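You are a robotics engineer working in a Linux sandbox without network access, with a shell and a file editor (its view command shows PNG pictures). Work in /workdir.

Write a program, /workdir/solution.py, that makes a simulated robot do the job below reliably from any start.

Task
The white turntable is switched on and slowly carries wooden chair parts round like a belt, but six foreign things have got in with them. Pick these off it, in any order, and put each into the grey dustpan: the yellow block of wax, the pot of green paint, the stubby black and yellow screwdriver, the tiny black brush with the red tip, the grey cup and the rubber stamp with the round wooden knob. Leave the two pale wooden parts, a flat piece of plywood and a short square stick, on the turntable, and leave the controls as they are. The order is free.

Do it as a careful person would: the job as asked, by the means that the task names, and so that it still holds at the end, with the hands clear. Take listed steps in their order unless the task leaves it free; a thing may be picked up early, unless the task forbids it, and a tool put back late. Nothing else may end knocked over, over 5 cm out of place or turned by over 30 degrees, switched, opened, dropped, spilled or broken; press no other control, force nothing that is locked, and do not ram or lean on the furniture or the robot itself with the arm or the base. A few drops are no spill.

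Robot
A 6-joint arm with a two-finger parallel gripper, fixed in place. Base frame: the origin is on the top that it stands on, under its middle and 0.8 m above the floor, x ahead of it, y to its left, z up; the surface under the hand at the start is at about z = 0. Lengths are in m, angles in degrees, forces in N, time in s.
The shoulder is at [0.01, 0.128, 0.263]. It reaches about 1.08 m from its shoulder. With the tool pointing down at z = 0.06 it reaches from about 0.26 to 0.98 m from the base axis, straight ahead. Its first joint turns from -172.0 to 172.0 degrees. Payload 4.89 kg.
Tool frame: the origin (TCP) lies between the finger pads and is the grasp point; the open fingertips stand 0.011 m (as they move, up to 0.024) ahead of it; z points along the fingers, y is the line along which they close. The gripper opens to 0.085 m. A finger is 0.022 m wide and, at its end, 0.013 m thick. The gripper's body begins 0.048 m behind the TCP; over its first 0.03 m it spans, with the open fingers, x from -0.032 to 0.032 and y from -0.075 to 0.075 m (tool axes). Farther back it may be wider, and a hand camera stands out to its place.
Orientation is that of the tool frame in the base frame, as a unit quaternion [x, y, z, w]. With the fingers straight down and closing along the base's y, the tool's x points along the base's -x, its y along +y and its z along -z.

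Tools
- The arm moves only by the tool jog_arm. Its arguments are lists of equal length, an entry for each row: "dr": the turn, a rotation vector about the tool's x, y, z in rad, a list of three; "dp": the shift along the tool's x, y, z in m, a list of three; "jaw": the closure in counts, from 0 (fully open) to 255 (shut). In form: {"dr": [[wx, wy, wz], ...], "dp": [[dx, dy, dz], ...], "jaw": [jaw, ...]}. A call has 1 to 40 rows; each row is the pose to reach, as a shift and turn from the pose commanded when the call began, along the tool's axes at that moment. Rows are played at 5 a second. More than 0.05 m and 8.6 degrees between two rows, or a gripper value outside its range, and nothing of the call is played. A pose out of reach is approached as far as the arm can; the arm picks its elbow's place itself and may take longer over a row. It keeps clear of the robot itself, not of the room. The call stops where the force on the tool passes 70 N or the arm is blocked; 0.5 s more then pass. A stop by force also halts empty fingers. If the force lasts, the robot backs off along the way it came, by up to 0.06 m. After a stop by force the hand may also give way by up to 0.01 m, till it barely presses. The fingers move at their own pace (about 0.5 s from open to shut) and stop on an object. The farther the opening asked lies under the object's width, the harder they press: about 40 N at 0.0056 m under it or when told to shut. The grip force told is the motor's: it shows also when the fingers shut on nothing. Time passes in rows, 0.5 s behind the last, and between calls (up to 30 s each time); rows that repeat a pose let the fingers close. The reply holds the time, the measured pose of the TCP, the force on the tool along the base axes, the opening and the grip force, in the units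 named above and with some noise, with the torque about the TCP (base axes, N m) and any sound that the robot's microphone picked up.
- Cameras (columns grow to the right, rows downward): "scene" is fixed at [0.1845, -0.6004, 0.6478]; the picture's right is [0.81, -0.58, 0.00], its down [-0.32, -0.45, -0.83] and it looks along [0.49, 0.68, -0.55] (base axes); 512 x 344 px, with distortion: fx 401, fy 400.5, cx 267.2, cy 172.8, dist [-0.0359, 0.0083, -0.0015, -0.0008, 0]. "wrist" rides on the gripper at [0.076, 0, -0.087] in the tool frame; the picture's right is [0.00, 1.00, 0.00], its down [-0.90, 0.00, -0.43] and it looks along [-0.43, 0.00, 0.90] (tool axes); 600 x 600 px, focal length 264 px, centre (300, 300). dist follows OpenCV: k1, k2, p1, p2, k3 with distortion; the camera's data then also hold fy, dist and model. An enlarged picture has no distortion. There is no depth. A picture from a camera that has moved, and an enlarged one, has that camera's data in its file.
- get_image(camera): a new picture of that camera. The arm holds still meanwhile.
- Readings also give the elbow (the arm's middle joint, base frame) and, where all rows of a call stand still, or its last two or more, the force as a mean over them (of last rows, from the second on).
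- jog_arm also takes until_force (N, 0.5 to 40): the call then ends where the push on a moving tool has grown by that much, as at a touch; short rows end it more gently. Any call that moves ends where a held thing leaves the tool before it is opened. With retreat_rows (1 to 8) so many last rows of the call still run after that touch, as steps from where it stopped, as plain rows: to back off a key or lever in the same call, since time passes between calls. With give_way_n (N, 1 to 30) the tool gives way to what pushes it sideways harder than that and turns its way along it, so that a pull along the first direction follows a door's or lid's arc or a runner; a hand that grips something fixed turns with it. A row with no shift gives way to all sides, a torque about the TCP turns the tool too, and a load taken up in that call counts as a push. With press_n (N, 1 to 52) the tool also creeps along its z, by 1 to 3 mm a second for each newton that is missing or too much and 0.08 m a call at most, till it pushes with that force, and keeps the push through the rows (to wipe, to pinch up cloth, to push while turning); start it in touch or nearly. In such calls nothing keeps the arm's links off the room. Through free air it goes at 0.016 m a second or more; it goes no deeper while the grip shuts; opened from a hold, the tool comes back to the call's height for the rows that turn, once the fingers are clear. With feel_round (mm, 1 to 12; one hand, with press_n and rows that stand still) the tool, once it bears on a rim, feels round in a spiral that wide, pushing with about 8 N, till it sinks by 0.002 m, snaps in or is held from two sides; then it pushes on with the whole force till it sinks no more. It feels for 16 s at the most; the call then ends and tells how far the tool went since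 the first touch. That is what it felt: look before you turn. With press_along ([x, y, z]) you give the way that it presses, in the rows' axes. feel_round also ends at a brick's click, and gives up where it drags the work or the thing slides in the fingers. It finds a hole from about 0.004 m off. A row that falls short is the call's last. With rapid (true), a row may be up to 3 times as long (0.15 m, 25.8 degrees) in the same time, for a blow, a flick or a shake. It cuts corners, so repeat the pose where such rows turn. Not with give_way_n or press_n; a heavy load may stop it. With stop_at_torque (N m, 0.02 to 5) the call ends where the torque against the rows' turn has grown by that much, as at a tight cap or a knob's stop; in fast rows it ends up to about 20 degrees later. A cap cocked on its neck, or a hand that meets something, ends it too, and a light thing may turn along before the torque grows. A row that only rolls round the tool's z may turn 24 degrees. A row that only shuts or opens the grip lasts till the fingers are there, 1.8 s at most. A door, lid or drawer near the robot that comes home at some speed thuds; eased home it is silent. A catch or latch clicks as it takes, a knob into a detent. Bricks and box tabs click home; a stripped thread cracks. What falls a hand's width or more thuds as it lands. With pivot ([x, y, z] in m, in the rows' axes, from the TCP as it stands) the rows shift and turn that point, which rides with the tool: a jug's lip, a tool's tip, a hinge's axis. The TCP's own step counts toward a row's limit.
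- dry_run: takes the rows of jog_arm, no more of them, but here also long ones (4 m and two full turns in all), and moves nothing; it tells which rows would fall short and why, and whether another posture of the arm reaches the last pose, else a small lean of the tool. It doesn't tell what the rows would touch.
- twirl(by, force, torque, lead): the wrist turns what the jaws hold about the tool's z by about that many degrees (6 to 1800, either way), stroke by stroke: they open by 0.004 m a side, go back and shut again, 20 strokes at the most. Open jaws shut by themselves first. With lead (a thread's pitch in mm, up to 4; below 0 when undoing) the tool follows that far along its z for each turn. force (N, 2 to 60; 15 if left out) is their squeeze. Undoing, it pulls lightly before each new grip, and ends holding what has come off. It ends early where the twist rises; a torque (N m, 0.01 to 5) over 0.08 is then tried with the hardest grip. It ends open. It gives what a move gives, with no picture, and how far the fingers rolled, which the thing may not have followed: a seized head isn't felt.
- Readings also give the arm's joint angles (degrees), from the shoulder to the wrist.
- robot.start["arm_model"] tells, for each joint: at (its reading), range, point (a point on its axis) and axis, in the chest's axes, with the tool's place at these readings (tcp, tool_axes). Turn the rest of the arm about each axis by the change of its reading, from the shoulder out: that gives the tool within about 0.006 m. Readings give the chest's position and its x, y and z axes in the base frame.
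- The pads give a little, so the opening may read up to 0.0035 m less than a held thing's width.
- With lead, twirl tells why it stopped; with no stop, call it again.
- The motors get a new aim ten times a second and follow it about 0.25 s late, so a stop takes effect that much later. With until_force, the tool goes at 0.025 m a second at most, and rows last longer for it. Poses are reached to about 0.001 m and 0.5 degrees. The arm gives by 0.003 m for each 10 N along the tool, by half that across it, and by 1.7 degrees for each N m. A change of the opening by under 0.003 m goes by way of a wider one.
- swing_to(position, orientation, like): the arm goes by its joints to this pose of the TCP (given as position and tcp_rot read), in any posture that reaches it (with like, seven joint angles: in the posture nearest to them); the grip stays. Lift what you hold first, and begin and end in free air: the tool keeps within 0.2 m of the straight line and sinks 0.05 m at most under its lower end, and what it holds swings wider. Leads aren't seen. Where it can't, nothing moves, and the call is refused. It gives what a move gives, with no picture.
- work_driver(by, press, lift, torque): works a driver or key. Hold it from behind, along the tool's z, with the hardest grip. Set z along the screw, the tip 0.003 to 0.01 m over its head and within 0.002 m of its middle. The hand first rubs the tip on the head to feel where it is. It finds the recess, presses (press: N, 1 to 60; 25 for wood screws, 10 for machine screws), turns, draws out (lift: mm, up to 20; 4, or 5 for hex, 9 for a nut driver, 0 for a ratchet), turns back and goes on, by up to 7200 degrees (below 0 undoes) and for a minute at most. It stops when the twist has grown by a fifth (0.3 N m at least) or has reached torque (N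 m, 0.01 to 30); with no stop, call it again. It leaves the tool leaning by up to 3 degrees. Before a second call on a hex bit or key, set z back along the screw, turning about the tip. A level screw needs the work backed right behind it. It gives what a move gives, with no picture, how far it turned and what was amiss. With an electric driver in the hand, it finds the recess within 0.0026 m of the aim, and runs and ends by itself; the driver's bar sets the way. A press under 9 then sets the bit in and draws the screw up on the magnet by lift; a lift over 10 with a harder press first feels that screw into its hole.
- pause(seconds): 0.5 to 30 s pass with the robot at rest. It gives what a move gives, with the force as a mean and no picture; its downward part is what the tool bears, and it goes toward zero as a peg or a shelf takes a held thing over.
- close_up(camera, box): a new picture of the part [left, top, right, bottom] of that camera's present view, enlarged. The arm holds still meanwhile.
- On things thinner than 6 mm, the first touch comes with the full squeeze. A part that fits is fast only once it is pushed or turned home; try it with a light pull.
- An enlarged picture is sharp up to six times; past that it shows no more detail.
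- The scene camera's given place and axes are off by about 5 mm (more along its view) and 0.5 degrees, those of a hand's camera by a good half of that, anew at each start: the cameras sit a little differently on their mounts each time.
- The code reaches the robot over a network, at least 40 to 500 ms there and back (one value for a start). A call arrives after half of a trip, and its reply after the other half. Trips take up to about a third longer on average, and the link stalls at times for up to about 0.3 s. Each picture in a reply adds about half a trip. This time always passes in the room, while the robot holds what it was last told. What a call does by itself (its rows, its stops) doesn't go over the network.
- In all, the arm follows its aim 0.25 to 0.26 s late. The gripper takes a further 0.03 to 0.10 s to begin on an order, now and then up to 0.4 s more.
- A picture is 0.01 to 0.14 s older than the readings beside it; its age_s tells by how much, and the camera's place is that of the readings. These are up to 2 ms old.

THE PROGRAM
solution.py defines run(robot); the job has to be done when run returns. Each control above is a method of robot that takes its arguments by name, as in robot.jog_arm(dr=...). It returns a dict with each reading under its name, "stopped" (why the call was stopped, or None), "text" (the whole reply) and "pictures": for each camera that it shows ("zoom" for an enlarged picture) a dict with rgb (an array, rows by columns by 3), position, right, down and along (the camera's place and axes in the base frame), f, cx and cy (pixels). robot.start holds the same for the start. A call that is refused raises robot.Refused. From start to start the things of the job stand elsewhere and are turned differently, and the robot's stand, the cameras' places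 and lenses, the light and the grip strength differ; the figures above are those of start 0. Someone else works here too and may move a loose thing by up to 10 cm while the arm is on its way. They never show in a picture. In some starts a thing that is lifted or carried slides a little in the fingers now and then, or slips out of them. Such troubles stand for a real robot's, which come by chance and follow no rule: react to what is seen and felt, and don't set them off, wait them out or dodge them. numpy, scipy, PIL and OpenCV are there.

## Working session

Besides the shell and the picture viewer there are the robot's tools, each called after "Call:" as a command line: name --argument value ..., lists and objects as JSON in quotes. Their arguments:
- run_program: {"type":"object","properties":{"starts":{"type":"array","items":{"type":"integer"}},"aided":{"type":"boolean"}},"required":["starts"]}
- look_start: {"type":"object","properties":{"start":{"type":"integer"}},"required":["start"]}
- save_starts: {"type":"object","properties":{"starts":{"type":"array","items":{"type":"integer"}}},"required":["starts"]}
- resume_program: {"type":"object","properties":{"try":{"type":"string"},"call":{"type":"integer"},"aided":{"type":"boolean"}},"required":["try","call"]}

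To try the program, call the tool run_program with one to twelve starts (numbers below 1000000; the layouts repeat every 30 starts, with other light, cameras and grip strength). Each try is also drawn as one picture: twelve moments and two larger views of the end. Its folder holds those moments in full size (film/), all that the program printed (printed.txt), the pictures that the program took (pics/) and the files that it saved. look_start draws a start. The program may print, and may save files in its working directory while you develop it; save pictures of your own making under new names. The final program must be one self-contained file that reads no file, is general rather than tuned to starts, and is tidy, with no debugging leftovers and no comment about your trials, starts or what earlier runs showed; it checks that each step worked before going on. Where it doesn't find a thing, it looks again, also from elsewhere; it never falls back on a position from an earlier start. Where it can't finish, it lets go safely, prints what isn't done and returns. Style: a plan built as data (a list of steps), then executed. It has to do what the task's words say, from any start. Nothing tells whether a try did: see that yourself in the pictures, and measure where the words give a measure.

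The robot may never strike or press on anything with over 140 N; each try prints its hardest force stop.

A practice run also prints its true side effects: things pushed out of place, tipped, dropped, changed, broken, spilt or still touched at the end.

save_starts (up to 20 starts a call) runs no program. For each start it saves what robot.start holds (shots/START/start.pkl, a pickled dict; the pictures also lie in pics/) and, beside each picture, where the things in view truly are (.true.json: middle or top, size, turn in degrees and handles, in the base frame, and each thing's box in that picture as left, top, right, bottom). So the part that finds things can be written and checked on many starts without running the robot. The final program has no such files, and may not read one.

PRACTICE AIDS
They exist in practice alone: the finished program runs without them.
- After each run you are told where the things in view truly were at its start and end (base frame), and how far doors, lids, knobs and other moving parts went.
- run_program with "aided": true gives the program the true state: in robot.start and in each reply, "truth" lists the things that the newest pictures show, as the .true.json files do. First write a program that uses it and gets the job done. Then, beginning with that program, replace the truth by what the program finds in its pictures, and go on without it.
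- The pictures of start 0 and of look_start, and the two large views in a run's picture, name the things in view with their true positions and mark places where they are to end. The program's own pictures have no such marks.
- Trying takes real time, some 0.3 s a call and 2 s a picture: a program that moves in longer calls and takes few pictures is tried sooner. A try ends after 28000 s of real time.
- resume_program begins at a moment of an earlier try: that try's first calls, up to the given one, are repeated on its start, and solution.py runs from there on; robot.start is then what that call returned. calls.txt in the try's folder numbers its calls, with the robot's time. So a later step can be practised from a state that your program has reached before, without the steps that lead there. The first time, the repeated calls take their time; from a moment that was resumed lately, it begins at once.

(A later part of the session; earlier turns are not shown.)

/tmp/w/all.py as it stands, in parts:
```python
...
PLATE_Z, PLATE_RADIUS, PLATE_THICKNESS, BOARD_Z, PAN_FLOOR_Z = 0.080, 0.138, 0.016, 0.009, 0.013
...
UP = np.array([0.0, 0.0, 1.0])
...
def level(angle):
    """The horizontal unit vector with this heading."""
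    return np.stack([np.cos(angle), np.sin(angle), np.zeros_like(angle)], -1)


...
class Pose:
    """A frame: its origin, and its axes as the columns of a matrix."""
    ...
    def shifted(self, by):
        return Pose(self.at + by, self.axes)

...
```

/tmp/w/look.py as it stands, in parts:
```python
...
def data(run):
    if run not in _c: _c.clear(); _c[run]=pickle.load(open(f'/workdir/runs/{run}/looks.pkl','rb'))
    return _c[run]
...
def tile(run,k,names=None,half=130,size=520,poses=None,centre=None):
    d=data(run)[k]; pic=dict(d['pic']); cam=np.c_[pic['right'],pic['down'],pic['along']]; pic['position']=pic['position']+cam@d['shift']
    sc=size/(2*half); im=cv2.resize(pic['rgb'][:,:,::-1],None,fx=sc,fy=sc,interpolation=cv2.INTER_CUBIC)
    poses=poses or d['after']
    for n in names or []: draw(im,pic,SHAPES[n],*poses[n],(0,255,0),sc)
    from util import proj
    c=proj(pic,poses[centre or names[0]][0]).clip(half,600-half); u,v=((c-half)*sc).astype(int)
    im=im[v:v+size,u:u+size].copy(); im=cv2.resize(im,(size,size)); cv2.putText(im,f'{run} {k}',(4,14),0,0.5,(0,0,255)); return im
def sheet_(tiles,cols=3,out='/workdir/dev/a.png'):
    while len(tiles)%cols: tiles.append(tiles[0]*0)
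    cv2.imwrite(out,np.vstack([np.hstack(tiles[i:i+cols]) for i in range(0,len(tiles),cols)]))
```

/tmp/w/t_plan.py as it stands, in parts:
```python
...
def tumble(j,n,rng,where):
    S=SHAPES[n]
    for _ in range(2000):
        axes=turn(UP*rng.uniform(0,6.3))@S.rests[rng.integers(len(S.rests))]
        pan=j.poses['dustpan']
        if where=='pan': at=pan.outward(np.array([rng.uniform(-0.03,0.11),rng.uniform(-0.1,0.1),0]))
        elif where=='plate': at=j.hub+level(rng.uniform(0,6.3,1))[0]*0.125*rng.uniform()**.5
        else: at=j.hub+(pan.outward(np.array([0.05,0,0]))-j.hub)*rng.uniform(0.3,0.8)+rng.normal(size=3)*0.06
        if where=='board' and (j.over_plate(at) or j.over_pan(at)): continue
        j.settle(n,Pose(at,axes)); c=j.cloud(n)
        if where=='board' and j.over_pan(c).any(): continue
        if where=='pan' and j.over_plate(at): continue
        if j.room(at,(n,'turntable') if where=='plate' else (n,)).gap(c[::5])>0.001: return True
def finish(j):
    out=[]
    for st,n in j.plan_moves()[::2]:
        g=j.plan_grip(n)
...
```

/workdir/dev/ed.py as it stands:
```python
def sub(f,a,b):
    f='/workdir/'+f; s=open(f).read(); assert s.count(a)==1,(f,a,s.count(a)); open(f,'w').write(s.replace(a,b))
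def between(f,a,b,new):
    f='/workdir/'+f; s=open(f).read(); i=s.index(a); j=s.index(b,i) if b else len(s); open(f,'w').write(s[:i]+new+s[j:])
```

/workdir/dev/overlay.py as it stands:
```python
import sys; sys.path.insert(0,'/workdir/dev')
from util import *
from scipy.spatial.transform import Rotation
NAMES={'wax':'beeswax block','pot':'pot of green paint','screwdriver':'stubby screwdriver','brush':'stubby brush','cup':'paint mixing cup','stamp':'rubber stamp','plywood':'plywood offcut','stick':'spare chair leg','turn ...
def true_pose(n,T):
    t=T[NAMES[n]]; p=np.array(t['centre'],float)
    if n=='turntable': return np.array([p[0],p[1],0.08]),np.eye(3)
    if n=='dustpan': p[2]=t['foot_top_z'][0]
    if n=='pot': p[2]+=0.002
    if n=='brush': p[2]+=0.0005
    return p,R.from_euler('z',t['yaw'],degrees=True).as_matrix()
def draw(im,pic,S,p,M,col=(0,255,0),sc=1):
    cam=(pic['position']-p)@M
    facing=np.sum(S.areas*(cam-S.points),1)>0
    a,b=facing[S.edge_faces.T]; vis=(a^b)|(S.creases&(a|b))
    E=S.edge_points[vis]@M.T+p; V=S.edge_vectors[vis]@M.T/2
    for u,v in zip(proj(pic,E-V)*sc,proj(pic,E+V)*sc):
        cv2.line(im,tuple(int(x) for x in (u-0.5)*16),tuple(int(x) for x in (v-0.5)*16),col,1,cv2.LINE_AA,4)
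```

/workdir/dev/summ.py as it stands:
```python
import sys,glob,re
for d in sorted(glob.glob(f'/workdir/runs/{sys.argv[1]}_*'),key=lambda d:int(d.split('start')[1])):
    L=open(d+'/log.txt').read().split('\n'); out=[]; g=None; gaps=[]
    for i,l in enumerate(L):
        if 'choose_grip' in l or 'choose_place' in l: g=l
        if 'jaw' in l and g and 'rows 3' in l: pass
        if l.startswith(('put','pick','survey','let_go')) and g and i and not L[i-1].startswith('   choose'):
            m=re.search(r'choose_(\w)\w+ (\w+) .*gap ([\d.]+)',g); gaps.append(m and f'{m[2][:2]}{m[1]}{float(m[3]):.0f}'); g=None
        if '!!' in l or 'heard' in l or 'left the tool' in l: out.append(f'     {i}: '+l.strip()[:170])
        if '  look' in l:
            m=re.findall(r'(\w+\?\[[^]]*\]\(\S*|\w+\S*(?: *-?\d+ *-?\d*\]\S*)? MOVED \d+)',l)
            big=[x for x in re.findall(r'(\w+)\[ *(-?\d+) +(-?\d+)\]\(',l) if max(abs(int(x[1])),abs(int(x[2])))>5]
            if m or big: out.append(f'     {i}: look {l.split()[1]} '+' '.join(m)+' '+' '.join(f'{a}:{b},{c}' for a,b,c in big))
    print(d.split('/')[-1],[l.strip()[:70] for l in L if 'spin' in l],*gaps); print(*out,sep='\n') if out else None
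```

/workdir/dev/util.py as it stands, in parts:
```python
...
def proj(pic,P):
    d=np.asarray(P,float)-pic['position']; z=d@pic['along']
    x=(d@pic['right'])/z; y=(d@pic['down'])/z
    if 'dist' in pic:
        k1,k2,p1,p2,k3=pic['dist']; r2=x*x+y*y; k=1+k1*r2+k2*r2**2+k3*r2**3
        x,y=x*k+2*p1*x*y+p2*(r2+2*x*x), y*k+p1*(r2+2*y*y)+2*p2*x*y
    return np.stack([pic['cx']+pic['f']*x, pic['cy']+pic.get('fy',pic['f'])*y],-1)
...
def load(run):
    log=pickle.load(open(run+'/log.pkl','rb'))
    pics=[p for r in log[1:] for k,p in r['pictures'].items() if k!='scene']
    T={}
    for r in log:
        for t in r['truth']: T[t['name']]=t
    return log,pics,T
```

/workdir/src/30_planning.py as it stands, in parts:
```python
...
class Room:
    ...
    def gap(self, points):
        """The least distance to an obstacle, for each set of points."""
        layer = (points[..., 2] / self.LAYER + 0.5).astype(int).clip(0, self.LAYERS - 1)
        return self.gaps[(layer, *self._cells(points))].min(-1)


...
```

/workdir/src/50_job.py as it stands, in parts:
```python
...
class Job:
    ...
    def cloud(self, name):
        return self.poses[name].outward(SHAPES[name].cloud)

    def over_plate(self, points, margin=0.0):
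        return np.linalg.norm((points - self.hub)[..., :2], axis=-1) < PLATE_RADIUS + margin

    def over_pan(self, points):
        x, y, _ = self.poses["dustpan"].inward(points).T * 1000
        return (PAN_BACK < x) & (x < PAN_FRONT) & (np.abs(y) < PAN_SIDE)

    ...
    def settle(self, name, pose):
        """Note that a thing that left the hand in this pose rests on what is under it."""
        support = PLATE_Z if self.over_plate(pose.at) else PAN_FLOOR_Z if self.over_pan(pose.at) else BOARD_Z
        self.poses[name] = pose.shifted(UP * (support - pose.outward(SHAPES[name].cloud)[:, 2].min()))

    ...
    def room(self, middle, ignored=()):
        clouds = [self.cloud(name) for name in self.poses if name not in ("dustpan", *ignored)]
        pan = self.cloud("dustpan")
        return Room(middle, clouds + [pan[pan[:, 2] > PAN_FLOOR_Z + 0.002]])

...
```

Call:
run_program --starts '[76,80,81,82,83,84]' --aided true

```text
start 76: the program ran to its end; ended at 278 s after 90 calls; force stops 0; side effects: none; picture: runs/016_start76/film.png
truly, at the start (base frame, m): beeswax block middle [0.779, -0.089, 0.091], turned -152.0 degrees; dustpan middle [0.548, -0.121, 0.041], turned 176.0 degrees; pot of green paint middle [0.855, -0.137, 0.103], turned -152.0 degrees; stubby screwdriver middle [0.935, -0.096, 0.096], turned -152.0 degrees; stubby brush middle [0.945, 0.01, 0.082], turned -66.0 degrees; paint mixing cup middle [0.872, 0.034, 0.103], turned 107.0 degrees; rubber stamp middle [0.752, -0.025, 0.119], turned -66.0 degrees; teach arm upper link middle [0.498, 0.227, 0.127], turned to -0.0 degrees (shut 0.0, open 60.0); teach arm fore link middle [0.51, 0.203, 0.09], turned to 0.0 degrees (shut 0.0, open 100.0); teach arm swivel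 middle [0.498, 0.262, 0.085], turned to -0.0 degrees (shut 0.0, open -45.0); yellow signal wire middle [0.55, 0.255, 0.068]; teach arm hand middle [0.495, 0.21, 0.038], turned to 0.0 degrees (shut 0.0, open 110.0); lid of the red paint middle [0.272, 0.265, 0.045], turned -135.0 degrees; green signal wire middle [0.548, 0.262, 0.063]; grey signal wire middle [0.555, 0.254, 0.064]; sleeved lead middle [0.535, 0.28, 0.053]
truly, at the end (base frame, m): beeswax block middle [0.454, -0.061, 0.026], turned 176.0 degrees; dustpan middle [0.548, -0.121, 0.041], turned 176.0 degrees; pot of green paint middle [0.53, -0.192, 0.036], turned -156.0 degrees; stubby screwdriver middle [0.444, -0.189, 0.03], turned -138.0 degrees; stubby brush middle [0.475, -0.119, 0.015], turned -139.0 degrees; paint mixing cup middle [0.539, -0.111, 0.035], turned 75.0 degrees; rubber stamp middle [0.541, -0.035, 0.051], turned 3.0 degrees; lid of the green paint middle [0.53, -0.192, 0.057], turned -156.0 degrees; teach arm upper link middle [0.498, 0.227, 0.127], turned to -0.0 degrees (shut 0.0, open 60.0); teach arm fore link middle [0.51, 0.203, 0.09], turned to 0.0 degrees (shut 0.0, open 100.0); red wrist wire middle [0.492, 0.2, 0.048]; teach arm hand middle [0.495, 0.21, 0.038], turned to 0.0 degrees (shut 0.0, open 110.0); teach arm swivel middle [0.498, 0.262, 0.085], turned to -0.0 degrees (shut 0.0, open -45.0)
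truly, parts that move: teach arm upper link turns from 0 (shut) to 60 (open) degrees: -0 at the start, -0 to -0 on the way, -0 at the end; teach arm fore link turns from 0 (shut) to 100 (open) degrees: 0 at the start, 0 to 0 on the way, 0 at the end; teach arm swivel turns from 0 (shut) to -45 (open) degrees: -0 at the start, -0 to -0 on the way, -0 at the end; teach arm hand turns from 0 (shut) to 110 (open) degrees: 0 at the start, 0 to 0 on the way, 0 at the end; turntable plate turns from 0 (shut) to 90 (open) degrees: -17.2 at the start, -17.2 to -16.7 on the way, -17.1 at the end; turntable knob turns from -135 (shut) to 135 (open) degrees: 25 at the start, 25 to 25 on the way, 25 at the end; yellow play button slides from 0 (shut) to 1 (open) mm: -0 at the start, -0 to -0 on the way, -0 at the end

start 80: the program ran to its end; ended at 255 s after 94 calls; force stops 0; side effects: none; picture: runs/016_start80/film.png
truly, at the start (base frame, m): beeswax block middle [0.744, -0.054, 0.091], turned -152.0 degrees; dustpan middle [0.529, -0.045, 0.041], turned -59.0 degrees; pot of green paint middle [0.82, -0.102, 0.103], turned -152.0 degrees; stubby screwdriver middle [0.899, -0.06, 0.096], turned -152.0 degrees; stubby brush middle [0.903, 0.051, 0.082], turned -125.0 degrees; paint mixing cup middle [0.856, 0.092, 0.103], turned 27.0 degrees; rubber stamp middle [0.771, 0.028, 0.119], turned -148.0 degrees; red elbow wire middle [0.466, 0.251, 0.147]; green elbow wire middle [0.465, 0.252, 0.142]; teach arm upper link middle [0.463, 0.262, 0.127], turned to -0.0 degrees (shut 0.0, open 60.0); teach arm swivel middle [0.463, 0.297, 0.085], turned to -0.0 degrees (shut 0.0, open -45.0); teach arm fore link middle [0.475, 0.238, 0.09], turned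 to 0.0 degrees (shut 0.0, open 100.0); yellow signal wire middle [0.514, 0.291, 0.068]; sleeved lead middle [0.5, 0.316, 0.053]; green signal wire middle [0.513, 0.297, 0.063]; white potentiometer lead middle [0.489, 0.32, 0.045]
truly, at the end (base frame, m): beeswax block middle [0.624, -0.099, 0.024], turned -159.0 degrees; dustpan middle [0.529, -0.045, 0.041], turned -59.0 degrees; pot of green paint middle [0.477, -0.085, 0.036], turned -163.0 degrees; stubby screwdriver middle [0.52, -0.162, 0.03], turned 179.0 degrees; stubby brush middle [0.554, -0.12, 0.015], turned -59.0 degrees; paint mixing cup middle [0.542, -0.055, 0.035], turned 12.0 degrees; rubber stamp middle [0.605, 0.005, 0.028], turned -178.0 degrees; lid of the green paint middle [0.477, -0.085, 0.057], turned -163.0 degrees; plywood offcut middle [0.813, -0.018, 0.085], turned -152.0 degrees; turntable plate middle [0.823, -0.012, 0.072], turned to -16.8 degrees (shut 0.0, open 90.0); teach arm fore link middle [0.475, 0.238, 0.09], turned to 0.0 degrees (shut 0.0, open 100.0); teach arm upper link middle [0.463, 0.262, 0.127], turned to -0.0 degrees (shut 0.0, open 60.0); spare chair leg middle [0.854, -0.015, 0.085], turned -152.0 degrees; red wrist wire middle [0.457, 0.236, 0.048]; teach arm hand middle [0.46, 0.246, 0.038], turned to 0.0 degrees (shut 0.0, open 110.0)
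truly, parts that move: teach arm upper link turns from 0 (shut) to 60 (open) degrees: -0 at the start, -0 to -0 on the way, -0 at the end; teach arm swivel turns from 0 (shut) to -45 (open) degrees: -0 at the start, -0 to -0 on the way, -0 at the end; teach arm fore link turns from 0 (shut) to 100 (open) degrees: 0 at the start, 0 to 0 on the way, 0 at the end; turntable plate turns from 0 (shut) to 90 (open) degrees: -17.3 at the start, -17.3 to -16.8 on the way, -16.8 at the end; teach arm hand turns from 0 (shut) to 110 (open) degrees: 0 at the start, 0 to 0 on the way, 0 at the end; turntable knob turns from -135 (shut) to 135 (open) degrees: 25 at the start, 25 to 25 on the way, 25 at the end; yellow play button slides from 0 (shut) to 1 (open) mm: -0 at the start, -0 to -0 on the way, -0 at the end
put: the stamp slipped out of the fingers

start 81: the program ran to its end; ended at 294 s after 108 calls; force stops 0; side effects: none; picture: runs/016_start81/film.png
truly, at the start (base frame, m): beeswax block middle [0.744, -0.054, 0.091], turned -152.0 degrees; dustpan middle [0.466, -0.119, 0.041], turned 89.0 degrees; pot of green paint middle [0.82, -0.102, 0.103], turned -152.0 degrees; stubby screwdriver middle [0.899, -0.06, 0.096], turned -152.0 degrees; stubby brush middle [0.776, 0.012, 0.082], turned 31.0 degrees; paint mixing cup middle [0.827, 0.078, 0.103], turned -152.0 degrees; rubber stamp middle [0.747, 0.054, 0.119], turned 124.0 degrees; red elbow wire middle [0.466, 0.251, 0.147]; grey elbow wire middle [0.467, 0.247, 0.146]; green elbow wire middle [0.465, 0.252, 0.142]; teach arm upper link middle [0.463, 0.262, 0.127], turned to -0.0 degrees (shut 0.0, open 60.0); teach arm fore link middle [0.475, 0.238, 0.09], turned to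 0.0 degrees (shut 0.0, open 100.0); yellow signal wire middle [0.514, 0.291, 0.068]; teach arm swivel middle [0.463, 0.297, 0.085], turned to -0.0 degrees (shut 0.0, open -45.0); grey signal wire middle [0.519, 0.289, 0.064]; green signal wire middle [0.513, 0.297, 0.063]
truly, at the end (base frame, m): beeswax block middle [0.531, -0.022, 0.026], turned 164.0 degrees; dustpan middle [0.468, -0.121, 0.041], turned 89.0 degrees; pot of green paint middle [0.394, -0.113, 0.036], turned -175.0 degrees; stubby screwdriver middle [0.408, -0.019, 0.03], turned 130.0 degrees; stubby brush middle [0.468, -0.034, 0.016], turned 44.0 degrees; paint mixing cup middle [0.474, -0.108, 0.035], turned 148.0 degrees; rubber stamp middle [0.559, -0.101, 0.052], turned 83.0 degrees; lid of the green paint middle [0.394, -0.113, 0.057], turned -175.0 degrees; teach arm upper link middle [0.463, 0.262, 0.127], turned to -0.0 degrees (shut 0.0, open 60.0); teach arm fore link middle [0.475, 0.238, 0.09], turned to 0.0 degrees (shut 0.0, open 100.0); red wrist wire middle [0.457, 0.236, 0.048]; teach arm hand middle [0.46, 0.246, 0.038], turned to 0.0 degrees (shut 0.0, open 110.0); teach arm swivel middle [0.463, 0.297, 0.085], turned to -0.0 degrees (shut 0.0, open -45.0); yellow signal wire middle [0.514, 0.291, 0.068]
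truly, parts that move: teach arm upper link turns from 0 (shut) to 60 (open) degrees: -0 at the start, -0 to -0 on the way, -0 at the end; teach arm fore link turns from 0 (shut) to 100 (open) degrees: 0 at the start, 0 to 0 on the way, 0 at the end; teach arm swivel turns from 0 (shut) to -45 (open) degrees: -0 at the start, -0 to -0 on the way, -0 at the end; turntable plate turns from 0 (shut) to 90 (open) degrees: -17.2 at the start, -17.3 to -17 on the way, -17 at the end; teach arm hand turns from 0 (shut) to 110 (open) degrees: 0 at the start, 0 to 0 on the way, 0 at the end; turntable knob turns from -135 (shut) to 135 (open) degrees: 25 at the start, 25 to 25 on the way, 25 at the end; yellow play button slides from 0 (shut) to 1 (open) mm: -0 at the start, -0 to -0 on the way, -0 at the end; power switch turns from 0 (shut) to 28 (open) degrees: 28 at the start, 28 to 28 on the way, 28 at the end
put: the stamp slipped out of the fingers
pick: the screwdriver slipped out of the fingers
let_go: the arm did not get where it was sent (stopped in row 1: the held thing left the tool; the commanded pose is now the measured one)

start 82: the program ran to its end; ended at 263 s after 90 calls; force stops 0; side effects: none; picture: runs/016_start82/film.png
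truly, at the start (base frame, m): beeswax block middle [0.79, -0.098, 0.091], turned -79.0 degrees; dustpan middle [0.578, -0.095, 0.041], turned -63.0 degrees; pot of green paint middle [0.891, -0.173, 0.103], turned -152.0 degrees; stubby screwdriver middle [0.97, -0.131, 0.096], turned -152.0 degrees; stubby brush middle [0.974, -0.041, 0.082], turned -152.0 degrees; paint mixing cup middle [0.937, 0.015, 0.103], turned 25.0 degrees; rubber stamp middle [0.839, 0.004, 0.119], turned -77.0 degrees
truly, at the end (base frame, m): beeswax block middle [0.674, -0.158, 0.026], turned -63.0 degrees; dustpan middle [0.578, -0.095, 0.041], turned -63.0 degrees; pot of green paint middle [0.521, -0.14, 0.036], turned -151.0 degrees; stubby screwdriver middle [0.566, -0.209, 0.03], turned 176.0 degrees; stubby brush middle [0.617, -0.169, 0.015], turned 118.0 degrees; paint mixing cup middle [0.593, -0.105, 0.035], turned -26.0 degrees; rubber stamp middle [0.661, -0.065, 0.051], turned -51.0 degrees; lid of the green paint middle [0.521, -0.139, 0.057], turned -151.0 degrees; teach arm upper link middle [0.533, 0.192, 0.127], turned to -0.0 degrees (shut 0.0, open 60.0); teach arm fore link middle [0.545, 0.167, 0.09], turned to 0.0 degrees (shut 0.0, open 100.0); plywood offcut middle [0.883, -0.088, 0.085], turned -152.0 degrees; red wrist wire middle [0.527, 0.165, 0.048]; turntable plate middle [0.894, -0.083, 0.072], turned to -17.2 degrees (shut 0.0, open 90.0); teach arm hand middle [0.53, 0.175, 0.038], turned to 0.0 degrees (shut 0.0, open 110.0); spare chair leg middle [0.924, -0.086, 0.085], turned -152.0 degrees; teach arm swivel middle [0.534, 0.226, 0.085], turned to -0.0 degrees (shut 0.0, open -45.0)
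truly, parts that move: turntable plate turns from 0 (shut) to 90 (open) degrees: -17.2 at the start, -17.3 to -17 on the way, -17.2 at the end; teach arm upper link turns from 0 (shut) to 60 (open) degrees: -0 at the start, -0 to -0 on the way, -0 at the end; teach arm fore link turns from 0 (shut) to 100 (open) degrees: 0 at the start, 0 to 0 on the way, 0 at the end; teach arm swivel turns from 0 (shut) to -45 (open) degrees: -0 at the start, -0 to -0 on the way, -0 at the end; teach arm hand turns from 0 (shut) to 110 (open) degrees: 0 at the start, 0 to 0 on the way, 0 at the end; turntable knob turns from -135 (shut) to 135 (open) degrees: 25 at the start, 25 to 25 on the way, 25 at the end; yellow play button slides from 0 (shut) to 1 (open) mm: -0 at the start, -0 to -0 on the way, -0 at the end; power switch turns from 0 (shut) to 28 (open) degrees: 28 at the start, 28 to 28 on the way, 28 at the end

start 83: the program ran to its end; ended at 297 s after 110 calls; force stops 0; side effects: none; picture: runs/016_start83/film.png
truly, at the start (base frame, m): beeswax block middle [0.779, -0.089, 0.091], turned -152.0 degrees; dustpan middle [0.55, -0.066, 0.041], turned 65.0 degrees; pot of green paint middle [0.855, -0.137, 0.103], turned -152.0 degrees; stubby screwdriver middle [0.935, -0.095, 0.096], turned -152.0 degrees; stubby brush middle [0.943, 0.021, 0.082], turned 40.0 degrees; paint mixing cup middle [0.862, 0.043, 0.103], turned -152.0 degrees; rubber stamp middle [0.771, 0.016, 0.119], turned -59.0 degrees; red elbow wire middle [0.501, 0.216, 0.147]; green elbow wire middle [0.5, 0.217, 0.142]; teach arm upper link middle [0.498, 0.227, 0.127], turned to -0.0 degrees (shut 0.0, open 60.0); teach arm fore link middle [0.51, 0.203,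 0.09], turned to 0.0 degrees (shut 0.0, open 100.0)
truly, at the end (base frame, m): beeswax block middle [0.638, -0.005, 0.026], turned -145.0 degrees; dustpan middle [0.55, -0.066, 0.041], turned 65.0 degrees; pot of green paint middle [0.486, -0.028, 0.036], turned -168.0 degrees; stubby screwdriver middle [0.54, 0.052, 0.03], turned 179.0 degrees; stubby brush middle [0.747, 0.051, 0.012], turned 28.0 degrees; paint mixing cup middle [0.561, -0.056, 0.035], turned 179.0 degrees; rubber stamp middle [0.635, -0.091, 0.052], turned -117.0 degrees; lid of the green paint middle [0.486, -0.028, 0.057], turned -168.0 degrees; grey elbow wire middle [0.503, 0.212, 0.146]; red elbow wire middle [0.501, 0.216, 0.147]; green elbow wire middle [0.5, 0.217, 0.142]; teach arm upper link middle [0.498, 0.227, 0.127], turned to -0.0 degrees (shut 0.0, open 60.0); teach arm fore link middle [0.51, 0.203, 0.09], turned to 0.0 degrees (shut 0.0, open 100.0); red wrist wire middle [0.492, 0.201, 0.048]; teach arm hand middle [0.495, 0.21, 0.038], turned to 0.0 degrees (shut 0.0, open 110.0); teach arm swivel middle [0.498, 0.262, 0.085], turned to -0.0 degrees (shut 0.0, open -45.0)
truly, parts that move: teach arm upper link turns from 0 (shut) to 60 (open) degrees: -0 at the start, -0 to -0 on the way, -0 at the end; teach arm fore link turns from 0 (shut) to 100 (open) degrees: 0 at the start, 0 to 0 on the way, 0 at the end; turntable plate turns from 0 (shut) to 90 (open) degrees: -17.2 at the start, -17.3 to -16.9 on the way, -17.1 at the end; teach arm swivel turns from 0 (shut) to -45 (open) degrees: -0 at the start, -0 to -0 on the way, -0 at the end; teach arm hand turns from 0 (shut) to 110 (open) degrees: 0 at the start, 0 to 0 on the way, 0 at the end; turntable knob turns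 from -135 (shut) to 135 (open) degrees: 25 at the start, 25 to 25 on the way, 25 at the end; yellow play button slides from 0 (shut) to 1 (open) mm: -0 at the start, -0 to -0 on the way, -0 at the end
put: the arm did not get where it was sent (stopped in row 10: the held thing left the tool; the commanded pose is now the measured one)
pick: there is no room to grip the brush
pick: there is no room to grip the brush
pick: there is no room to grip the brush
pick: there is no room to grip the brush
Not done: the brush was not seen in the dustpan.

start 84: the program ran to its end; ended at 272 s after 90 calls; force stops 0; side effects: none; picture: runs/016_start84/film.png
truly, at the start (base frame, m): beeswax block middle [0.73, -0.041, 0.091], turned -49.0 degrees; dustpan middle [0.488, -0.048, 0.041], turned -48.0 degrees; pot of green paint middle [0.82, -0.102, 0.103], turned -152.0 degrees; stubby screwdriver middle [0.894, -0.072, 0.096], turned -29.0 degrees; stubby brush middle [0.903, 0.03, 0.082], turned -152.0 degrees; paint mixing cup middle [0.873, 0.084, 0.103], turned 120.0 degrees; rubber stamp middle [0.764, 0.063, 0.119], turned -165.0 degrees; lid of the green paint middle [0.82, -0.102, 0.124], turned -152.0 degrees; plywood offcut middle [0.813, -0.018, 0.085], turned -152.0 degrees; teach arm upper link middle [0.463, 0.262, 0.127], turned to -0.0 degrees (shut 0.0, open 60.0); teach arm fore link middle [0.475, 0.238, 0.09], turned to 0.0 degrees (shut 0.0, open 100.0); turntable plate middle [0.823, -0.012, 0.072], turned to -17.2 degrees (shut 0.0, open 90.0); spare chair leg middle [0.853, -0.016, 0.085], turned -152.0 degrees; red wrist wire middle [0.457, 0.236, 0.048]; teach arm hand middle [0.46, 0.246, 0.038], turned to 0.0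 degrees (shut 0.0, open 110.0); yellow signal wire middle [0.514, 0.291, 0.068]
truly, at the end (base frame, m): beeswax block middle [0.602, -0.077, 0.026], turned -48.0 degrees; dustpan middle [0.488, -0.048, 0.041], turned -48.0 degrees; pot of green paint middle [0.445, -0.095, 0.036], turned -161.0 degrees; stubby screwdriver middle [0.506, -0.161, 0.03], turned -170.0 degrees; stubby brush middle [0.54, -0.106, 0.016], turned 162.0 degrees; paint mixing cup middle [0.504, -0.052, 0.035], turned 114.0 degrees; rubber stamp middle [0.556, -0.003, 0.052], turned 163.0 degrees; lid of the green paint middle [0.445, -0.094, 0.057], turned -161.0 degrees; teach arm upper link middle [0.463, 0.262, 0.127], turned to -0.0 degrees (shut 0.0, open 60.0); teach arm fore link middle [0.475, 0.238, 0.09], turned to 0.0 degrees (shut 0.0, open 100.0); plywood offcut middle [0.813, -0.018, 0.085], turned -151.0 degrees; red wrist wire middle [0.457, 0.236, 0.048]; turntable plate middle [0.823, -0.012, 0.072], turned to -16.1 degrees (shut 0.0, open 90.0); teach arm hand middle [0.46, 0.246, 0.038], turned to 0.0 degrees (shut 0.0, open 110.0); spare chair leg middle [0.854, -0.015, 0.085], turned -151.0 degrees; teach arm swivel middle [0.463, 0.297, 0.085], turned to -0.0 degrees (shut 0.0, open -45.0)
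truly, parts that move: teach arm upper link turns from 0 (shut) to 60 (open) degrees: -0 at the start, -0 to -0 on the way, -0 at the end; teach arm fore link turns from 0 (shut) to 100 (open) degrees: 0 at the start, 0 to 0 on the way, 0 at the end; turntable plate turns from 0 (shut) to 90 (open) degrees: -17.2 at the start, -17.3 to -16.1 on the way, -16.1 at the end; teach arm hand turns from 0 (shut) to 110 (open) degrees: 0 at the start, 0 to 0 on the way, 0 at the end; turntable knob turns from -135 (shut) to 135 (open) degrees: 25 at the start, 25 to 25 on the way, 25 at the end; yellow play button slides from 0 (shut) to 1 (open) mm: -0 at the start, -0 to -0 on the way, -0 at the end; teach arm swivel turns from 0 (shut) to -45 (open) degrees: -0 at the start, -0 to -0 on the way, -0 at the end
```

```bash
cd /workdir && python3 dev/summ.py 016 | cut -c1-200; cat /tmp/p0; cd dev; python3 - <<'E'
from look import *
from util import proj
t=[]
for n,hub in ((13,(0.574,-0.541)),(21,(0.823,-0.012)),(27,(0.894,-0.083))):
    pic=pickle.load(open(f'/workdir/shots/{n}/start.pkl','rb'))['pictures']['scene']
    c=proj(pic,np.array([*hub,0.05])); sc=3.2
    im=cv2.resize(pic['rgb'][:,:,::-1],None,fx=sc,fy=sc,interpolation=cv2.INTER_CUBIC); im=im.copy()
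    for r,z,col in ((0.138,0.08,(0,255,0)),(0.138,0.064,(0,255,0)),(0.125,0.009,(0,0,255)),(0.138,0.009,(0,255,255))):
        for p in proj(pic,np.array([*hub,z])+level(np.arange(0,6.3,0.1))*r)*sc: cv2.circle(im,(int(p[0]),int(p[1])),1,col,-1)
    im=np.pad(im,((400,400),(400,400),(0,0))); u,v=(c*sc).astype(int)+400
    t.append(cv2.resize(im[v-300:v+300,u-300:u+300],(520,520)))
D=data('016_start83'); k=len(D)-1
t+= [tile('016_start83',k,['brush'],half=70),tile('016_start83',k-1,['brush'],half=70)]
sheet_(t)
E
```

```text
016_start76 ['spin 0.0 hub [ 0.858 -0.048  0.08 ] wall -45.0 -0.186 shift [ 2.8   2.'] stg9 stp9 cug9 cup9 pog9 pop9 scg9 scp9 wag9 wap9 brg7 brp9
     6: look 0 dustpan?[1 0](0.85) 
     23: look 4  plywood:6,-1
016_start80 ['spin 0.0 hub [ 0.822 -0.012  0.08 ] wall -46.0 -0.176 shift [-2.8  2.4'] stg9 stp9 cug9 cup9 pog9 pop9 scg9 scp9 wag9 wap9 brg7 brp8
     35: call 23 t 64.2 rows 38 jaw 183 [0.6032, -0.0154, 0.1537] 0.0236 0.1 stopped in row 17: the held thing left the tool; the commanded pose is heard: thud
     36: !! put Trouble('the stamp slipped out of the fingers')
     41: look 6 stamp[ 1 -2](0.74) MOVED 27 
     134: look 17 wax[-6  2](0.89) MOVED 9 stamp:-7,-1 screwdriver:-6,2 wax:-6,2
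     144: look 19 screwdriver[ 3 -1](0.71) MOVED 8 
016_start81 ['spin 0.0 hub [ 0.821 -0.011  0.08 ] wall -45.0 -0.186 shift [-4.05  0.'] stg9 stp9 cug9 cup9 pog9 pop9 scg9 scg9 scp9 wag9 wap9 brg7 brp5
     6: look 0 dustpan?[0 0](0.81) 
     35: call 23 t 63.9 rows 39 jaw 183 [0.5558, -0.1082, 0.1246] 0.0241 0.1 stopped in row 23: the held thing left the tool; the commanded pose is
     36: !! put Trouble('the stamp slipped out of the fingers')
     94: !! pick Trouble('the screwdriver slipped out of the fingers')
     96: call 61 t 167.5 rows 3 jaw 186 [0.916, -0.0505, 0.1581] 0.0225 0.0 stopped in row 1: the held thing left the tool; the commanded pose is
     97: !! let_go Trouble('the arm did not get where it was sent (stopped in row 1: the held thing left the tool; the commanded pose is now the measured one)')
     100: look 13 screwdriver[-2  0](0.68) MOVED 14 
     145: look 19 brush[1 1](0.80) MOVED 49 
016_start82 ['spin 0.0 hub [ 0.891 -0.083  0.08 ] wall -45.0 -0.184 shift [-0.4  -0.'] stg9 stp9 cug9 cup9 pog9 pop9 scg9 scp9 wag9 wap9 brg7 brp9
016_start83 ['spin 0.0 hub [ 0.854 -0.047  0.08 ] wall -44.0 -0.178 shift [ 2.1 -1.4'] stg9 stp9 cug9 cup9 pog9 pop9 scg9 scp9 wag9 wap9 brg7 brp5 None None None None
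     122: call 81 t 216.2 rows 18 jaw 255 [0.7553, 0.012, 0.1448] 0.0 27.3 stopped in row 10: the held thing left the tool; the commanded pose is heard: thud
     123: !! put Trouble('the arm did not get where it was sent (stopped in row 10: the held thing left the tool; the commanded pose is now the measured one)')
     127: look 15 brush?[  9 -39](0.41) 
     129: look 16 brush?[  9 -39](0.58) 
     131: look 17 brush?[  9 -39](0.13) 
     133: look 18 brush?[  9 -39](0.62) 
     135: look 19 brush?[  9 -39](0.39) 
     137: look 20 brush[ 0 -2](0.64) MOVED 80 
     141: !! pick Trouble('there is no room to grip the brush')
     151: !! pick Trouble('there is no room to grip the brush')
     161: !! pick Trouble('there is no room to grip the brush')
     171: !! pick Trouble('there is no room to grip the brush')
016_start84 ['spin 0.0 hub [ 0.821 -0.011  0.08 ] wall -46.0 -0.192 shift [ -2.5  -2'] stg9 stp9 cug9 cup9 pog9 pop9 scg9 scp9 wag9 wap9 brg7 brp9
b 1 393s 7 0:br4 6:br6 7:br4 10:br6 17:br7 21:br5 29:br6
b -1 340s 17 0:br6 1:br7 5:br7 6:br4 7:br7 9:br3 11:br7 12:br7 13:br5 14:br5 15:br6 18:br6 19:br7 23:br7 25:br5 26:br6 28:br6
```

View /workdir/dev/a.png

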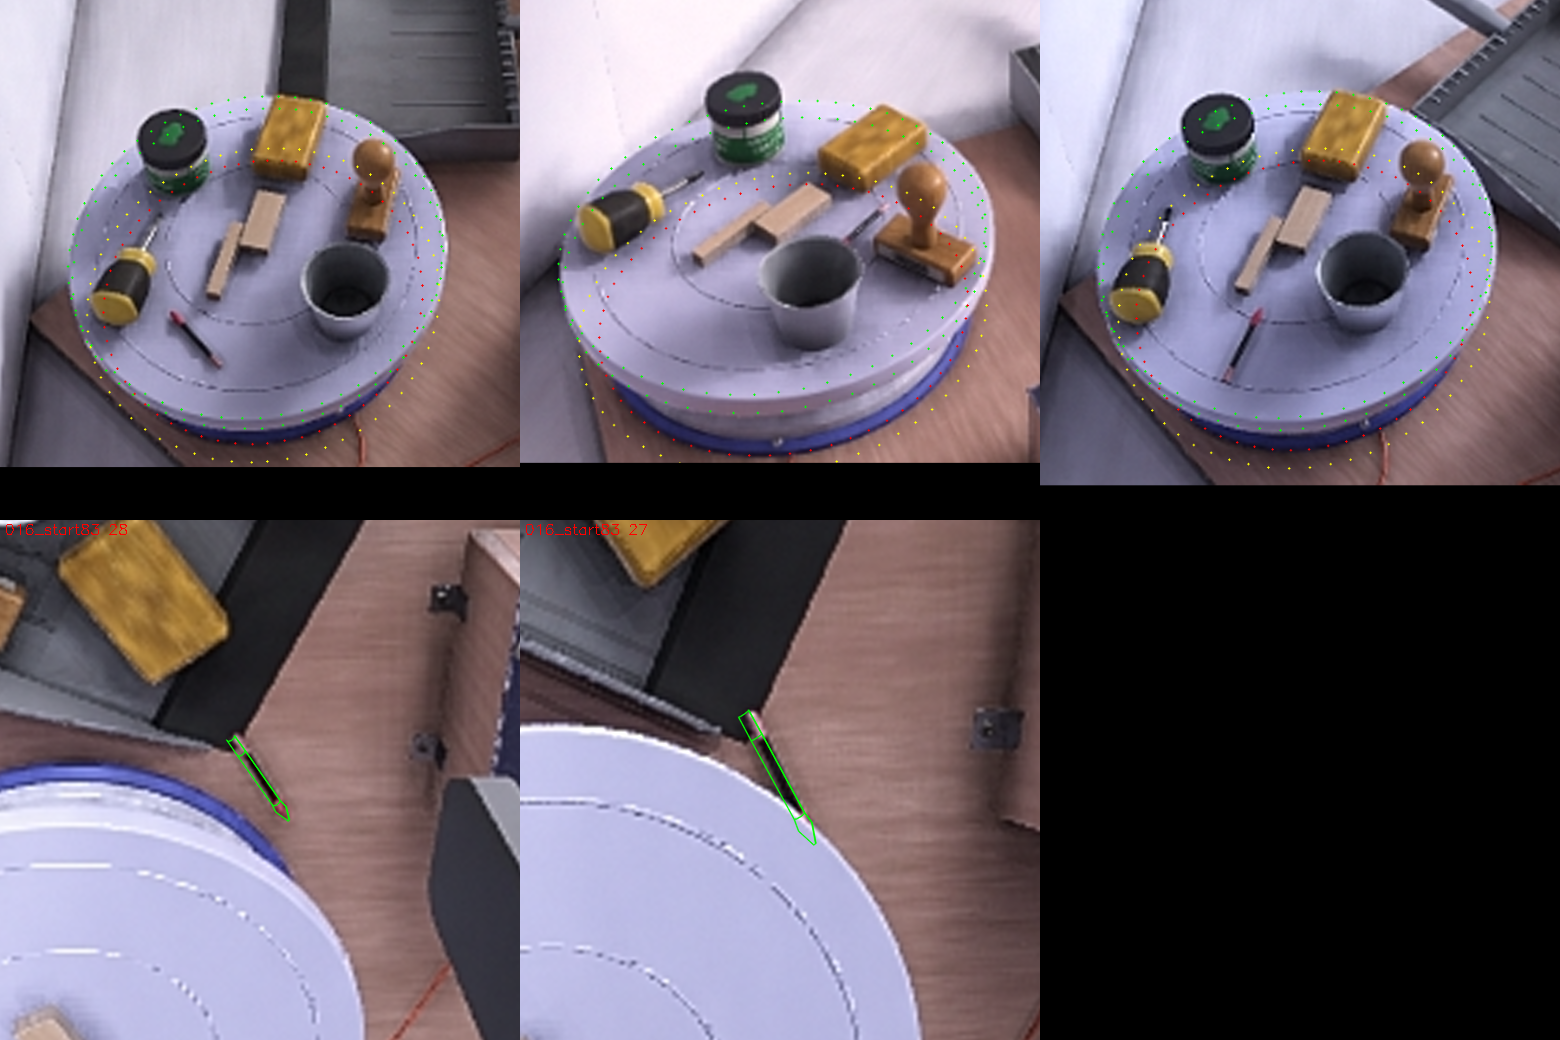

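```bash
pkill -f t_berth; cd /workdir/dev; python3 - <<'E'
from ed import *
sub('dev/t_plan.py',"""        if where=='board' and (j.over_plate(at) or j.over_pan(at)): continue
        j.settle(n,Pose(at,axes)); c=j.cloud(n)
        if where=='board' and j.over_pan(c).any(): continue
""","""        j.settle(n,Pose(at,axes)); c=j.cloud(n)
        if where=='board':
            j.poses[n]=j.poses[n].shifted(UP*(BOARD_Z-c[:,2].min())); c=j.cloud(n)
            if j.over_pan(c).any() or j.over_plate(c,-0.012).any() or j.over_plate(c[c[:,2]>0.06]).any(): continue
            if j.room(at,(n,'turntable')).gap(c[::5])>0.001: return True
            continue
""")
E
export OMP_NUM_THREADS=1 OPENBLAS_NUM_THREADS=1; (timeout 560 python3 t_plan.py board 0 > /tmp/p0 2>&1 & timeout 560 python3 t_plan.py plate 0 > /tmp/p1 2>&1; wait); cat /tmp/p0 /tmp/p1
```

```text
board stamp [0 3 4 4 7 8 8 9 9 9 9 9 9 9 9 9 9 9 9 9 9 9 9 9 9]
board cup [0 7 8 9 9 9 9 9 9 9 9 9 9 9 9 9 9 9 9 9 9 9 9 9 9]
board pot [0 3 5 6 9 9 9 9 9 9 9 9 9 9 9 9 9 9 9 9 9 9 9 9 9]
board screwdriver [0 0 0 0 0 0 4 6 8 9 9 9 9 9 9 9 9 9 9 9 9 9 9 9 9]
board wax [0 0 2 4 5 6 7 7 8 9 9 9 9 9 9 9 9 9 9 9 9 9 9 9 9]
board brush [0 0 0 0 0 0 0 0 0 0 7 7 7 7 7 7 7 7 7 8 9 9 9 9 9]
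plate stamp [6 8 8 9 9 9 9 9 9 9 9 9 9 9 9 9 9 9 9 9 9 9 9 9 9]
plate cup [9 9 9 9 9 9 9 9 9 9 9 9 9 9 9 9 9 9 9 9 9 9 9 9 9]
plate pot [9 9 9 9 9 9 9 9 9 9 9 9 9 9 9 9 9 9 9 9 9 9 9 9 9]
plate screwdriver [2 9 9 9 9 9 9 9 9 9 9 9 9 9 9 9 9 9 9 9 9 9 9 9 9]
plate wax [9 9 9 9 9 9 9 9 9 9 9 9 9 9 9 9 9 9 9 9 9 9 9 9 9]
plate brush [2 7 7 7 7 7 7 7 7 7 7 7 7 7 7 7 7 7 7 7 7 7 7 7 7]
```

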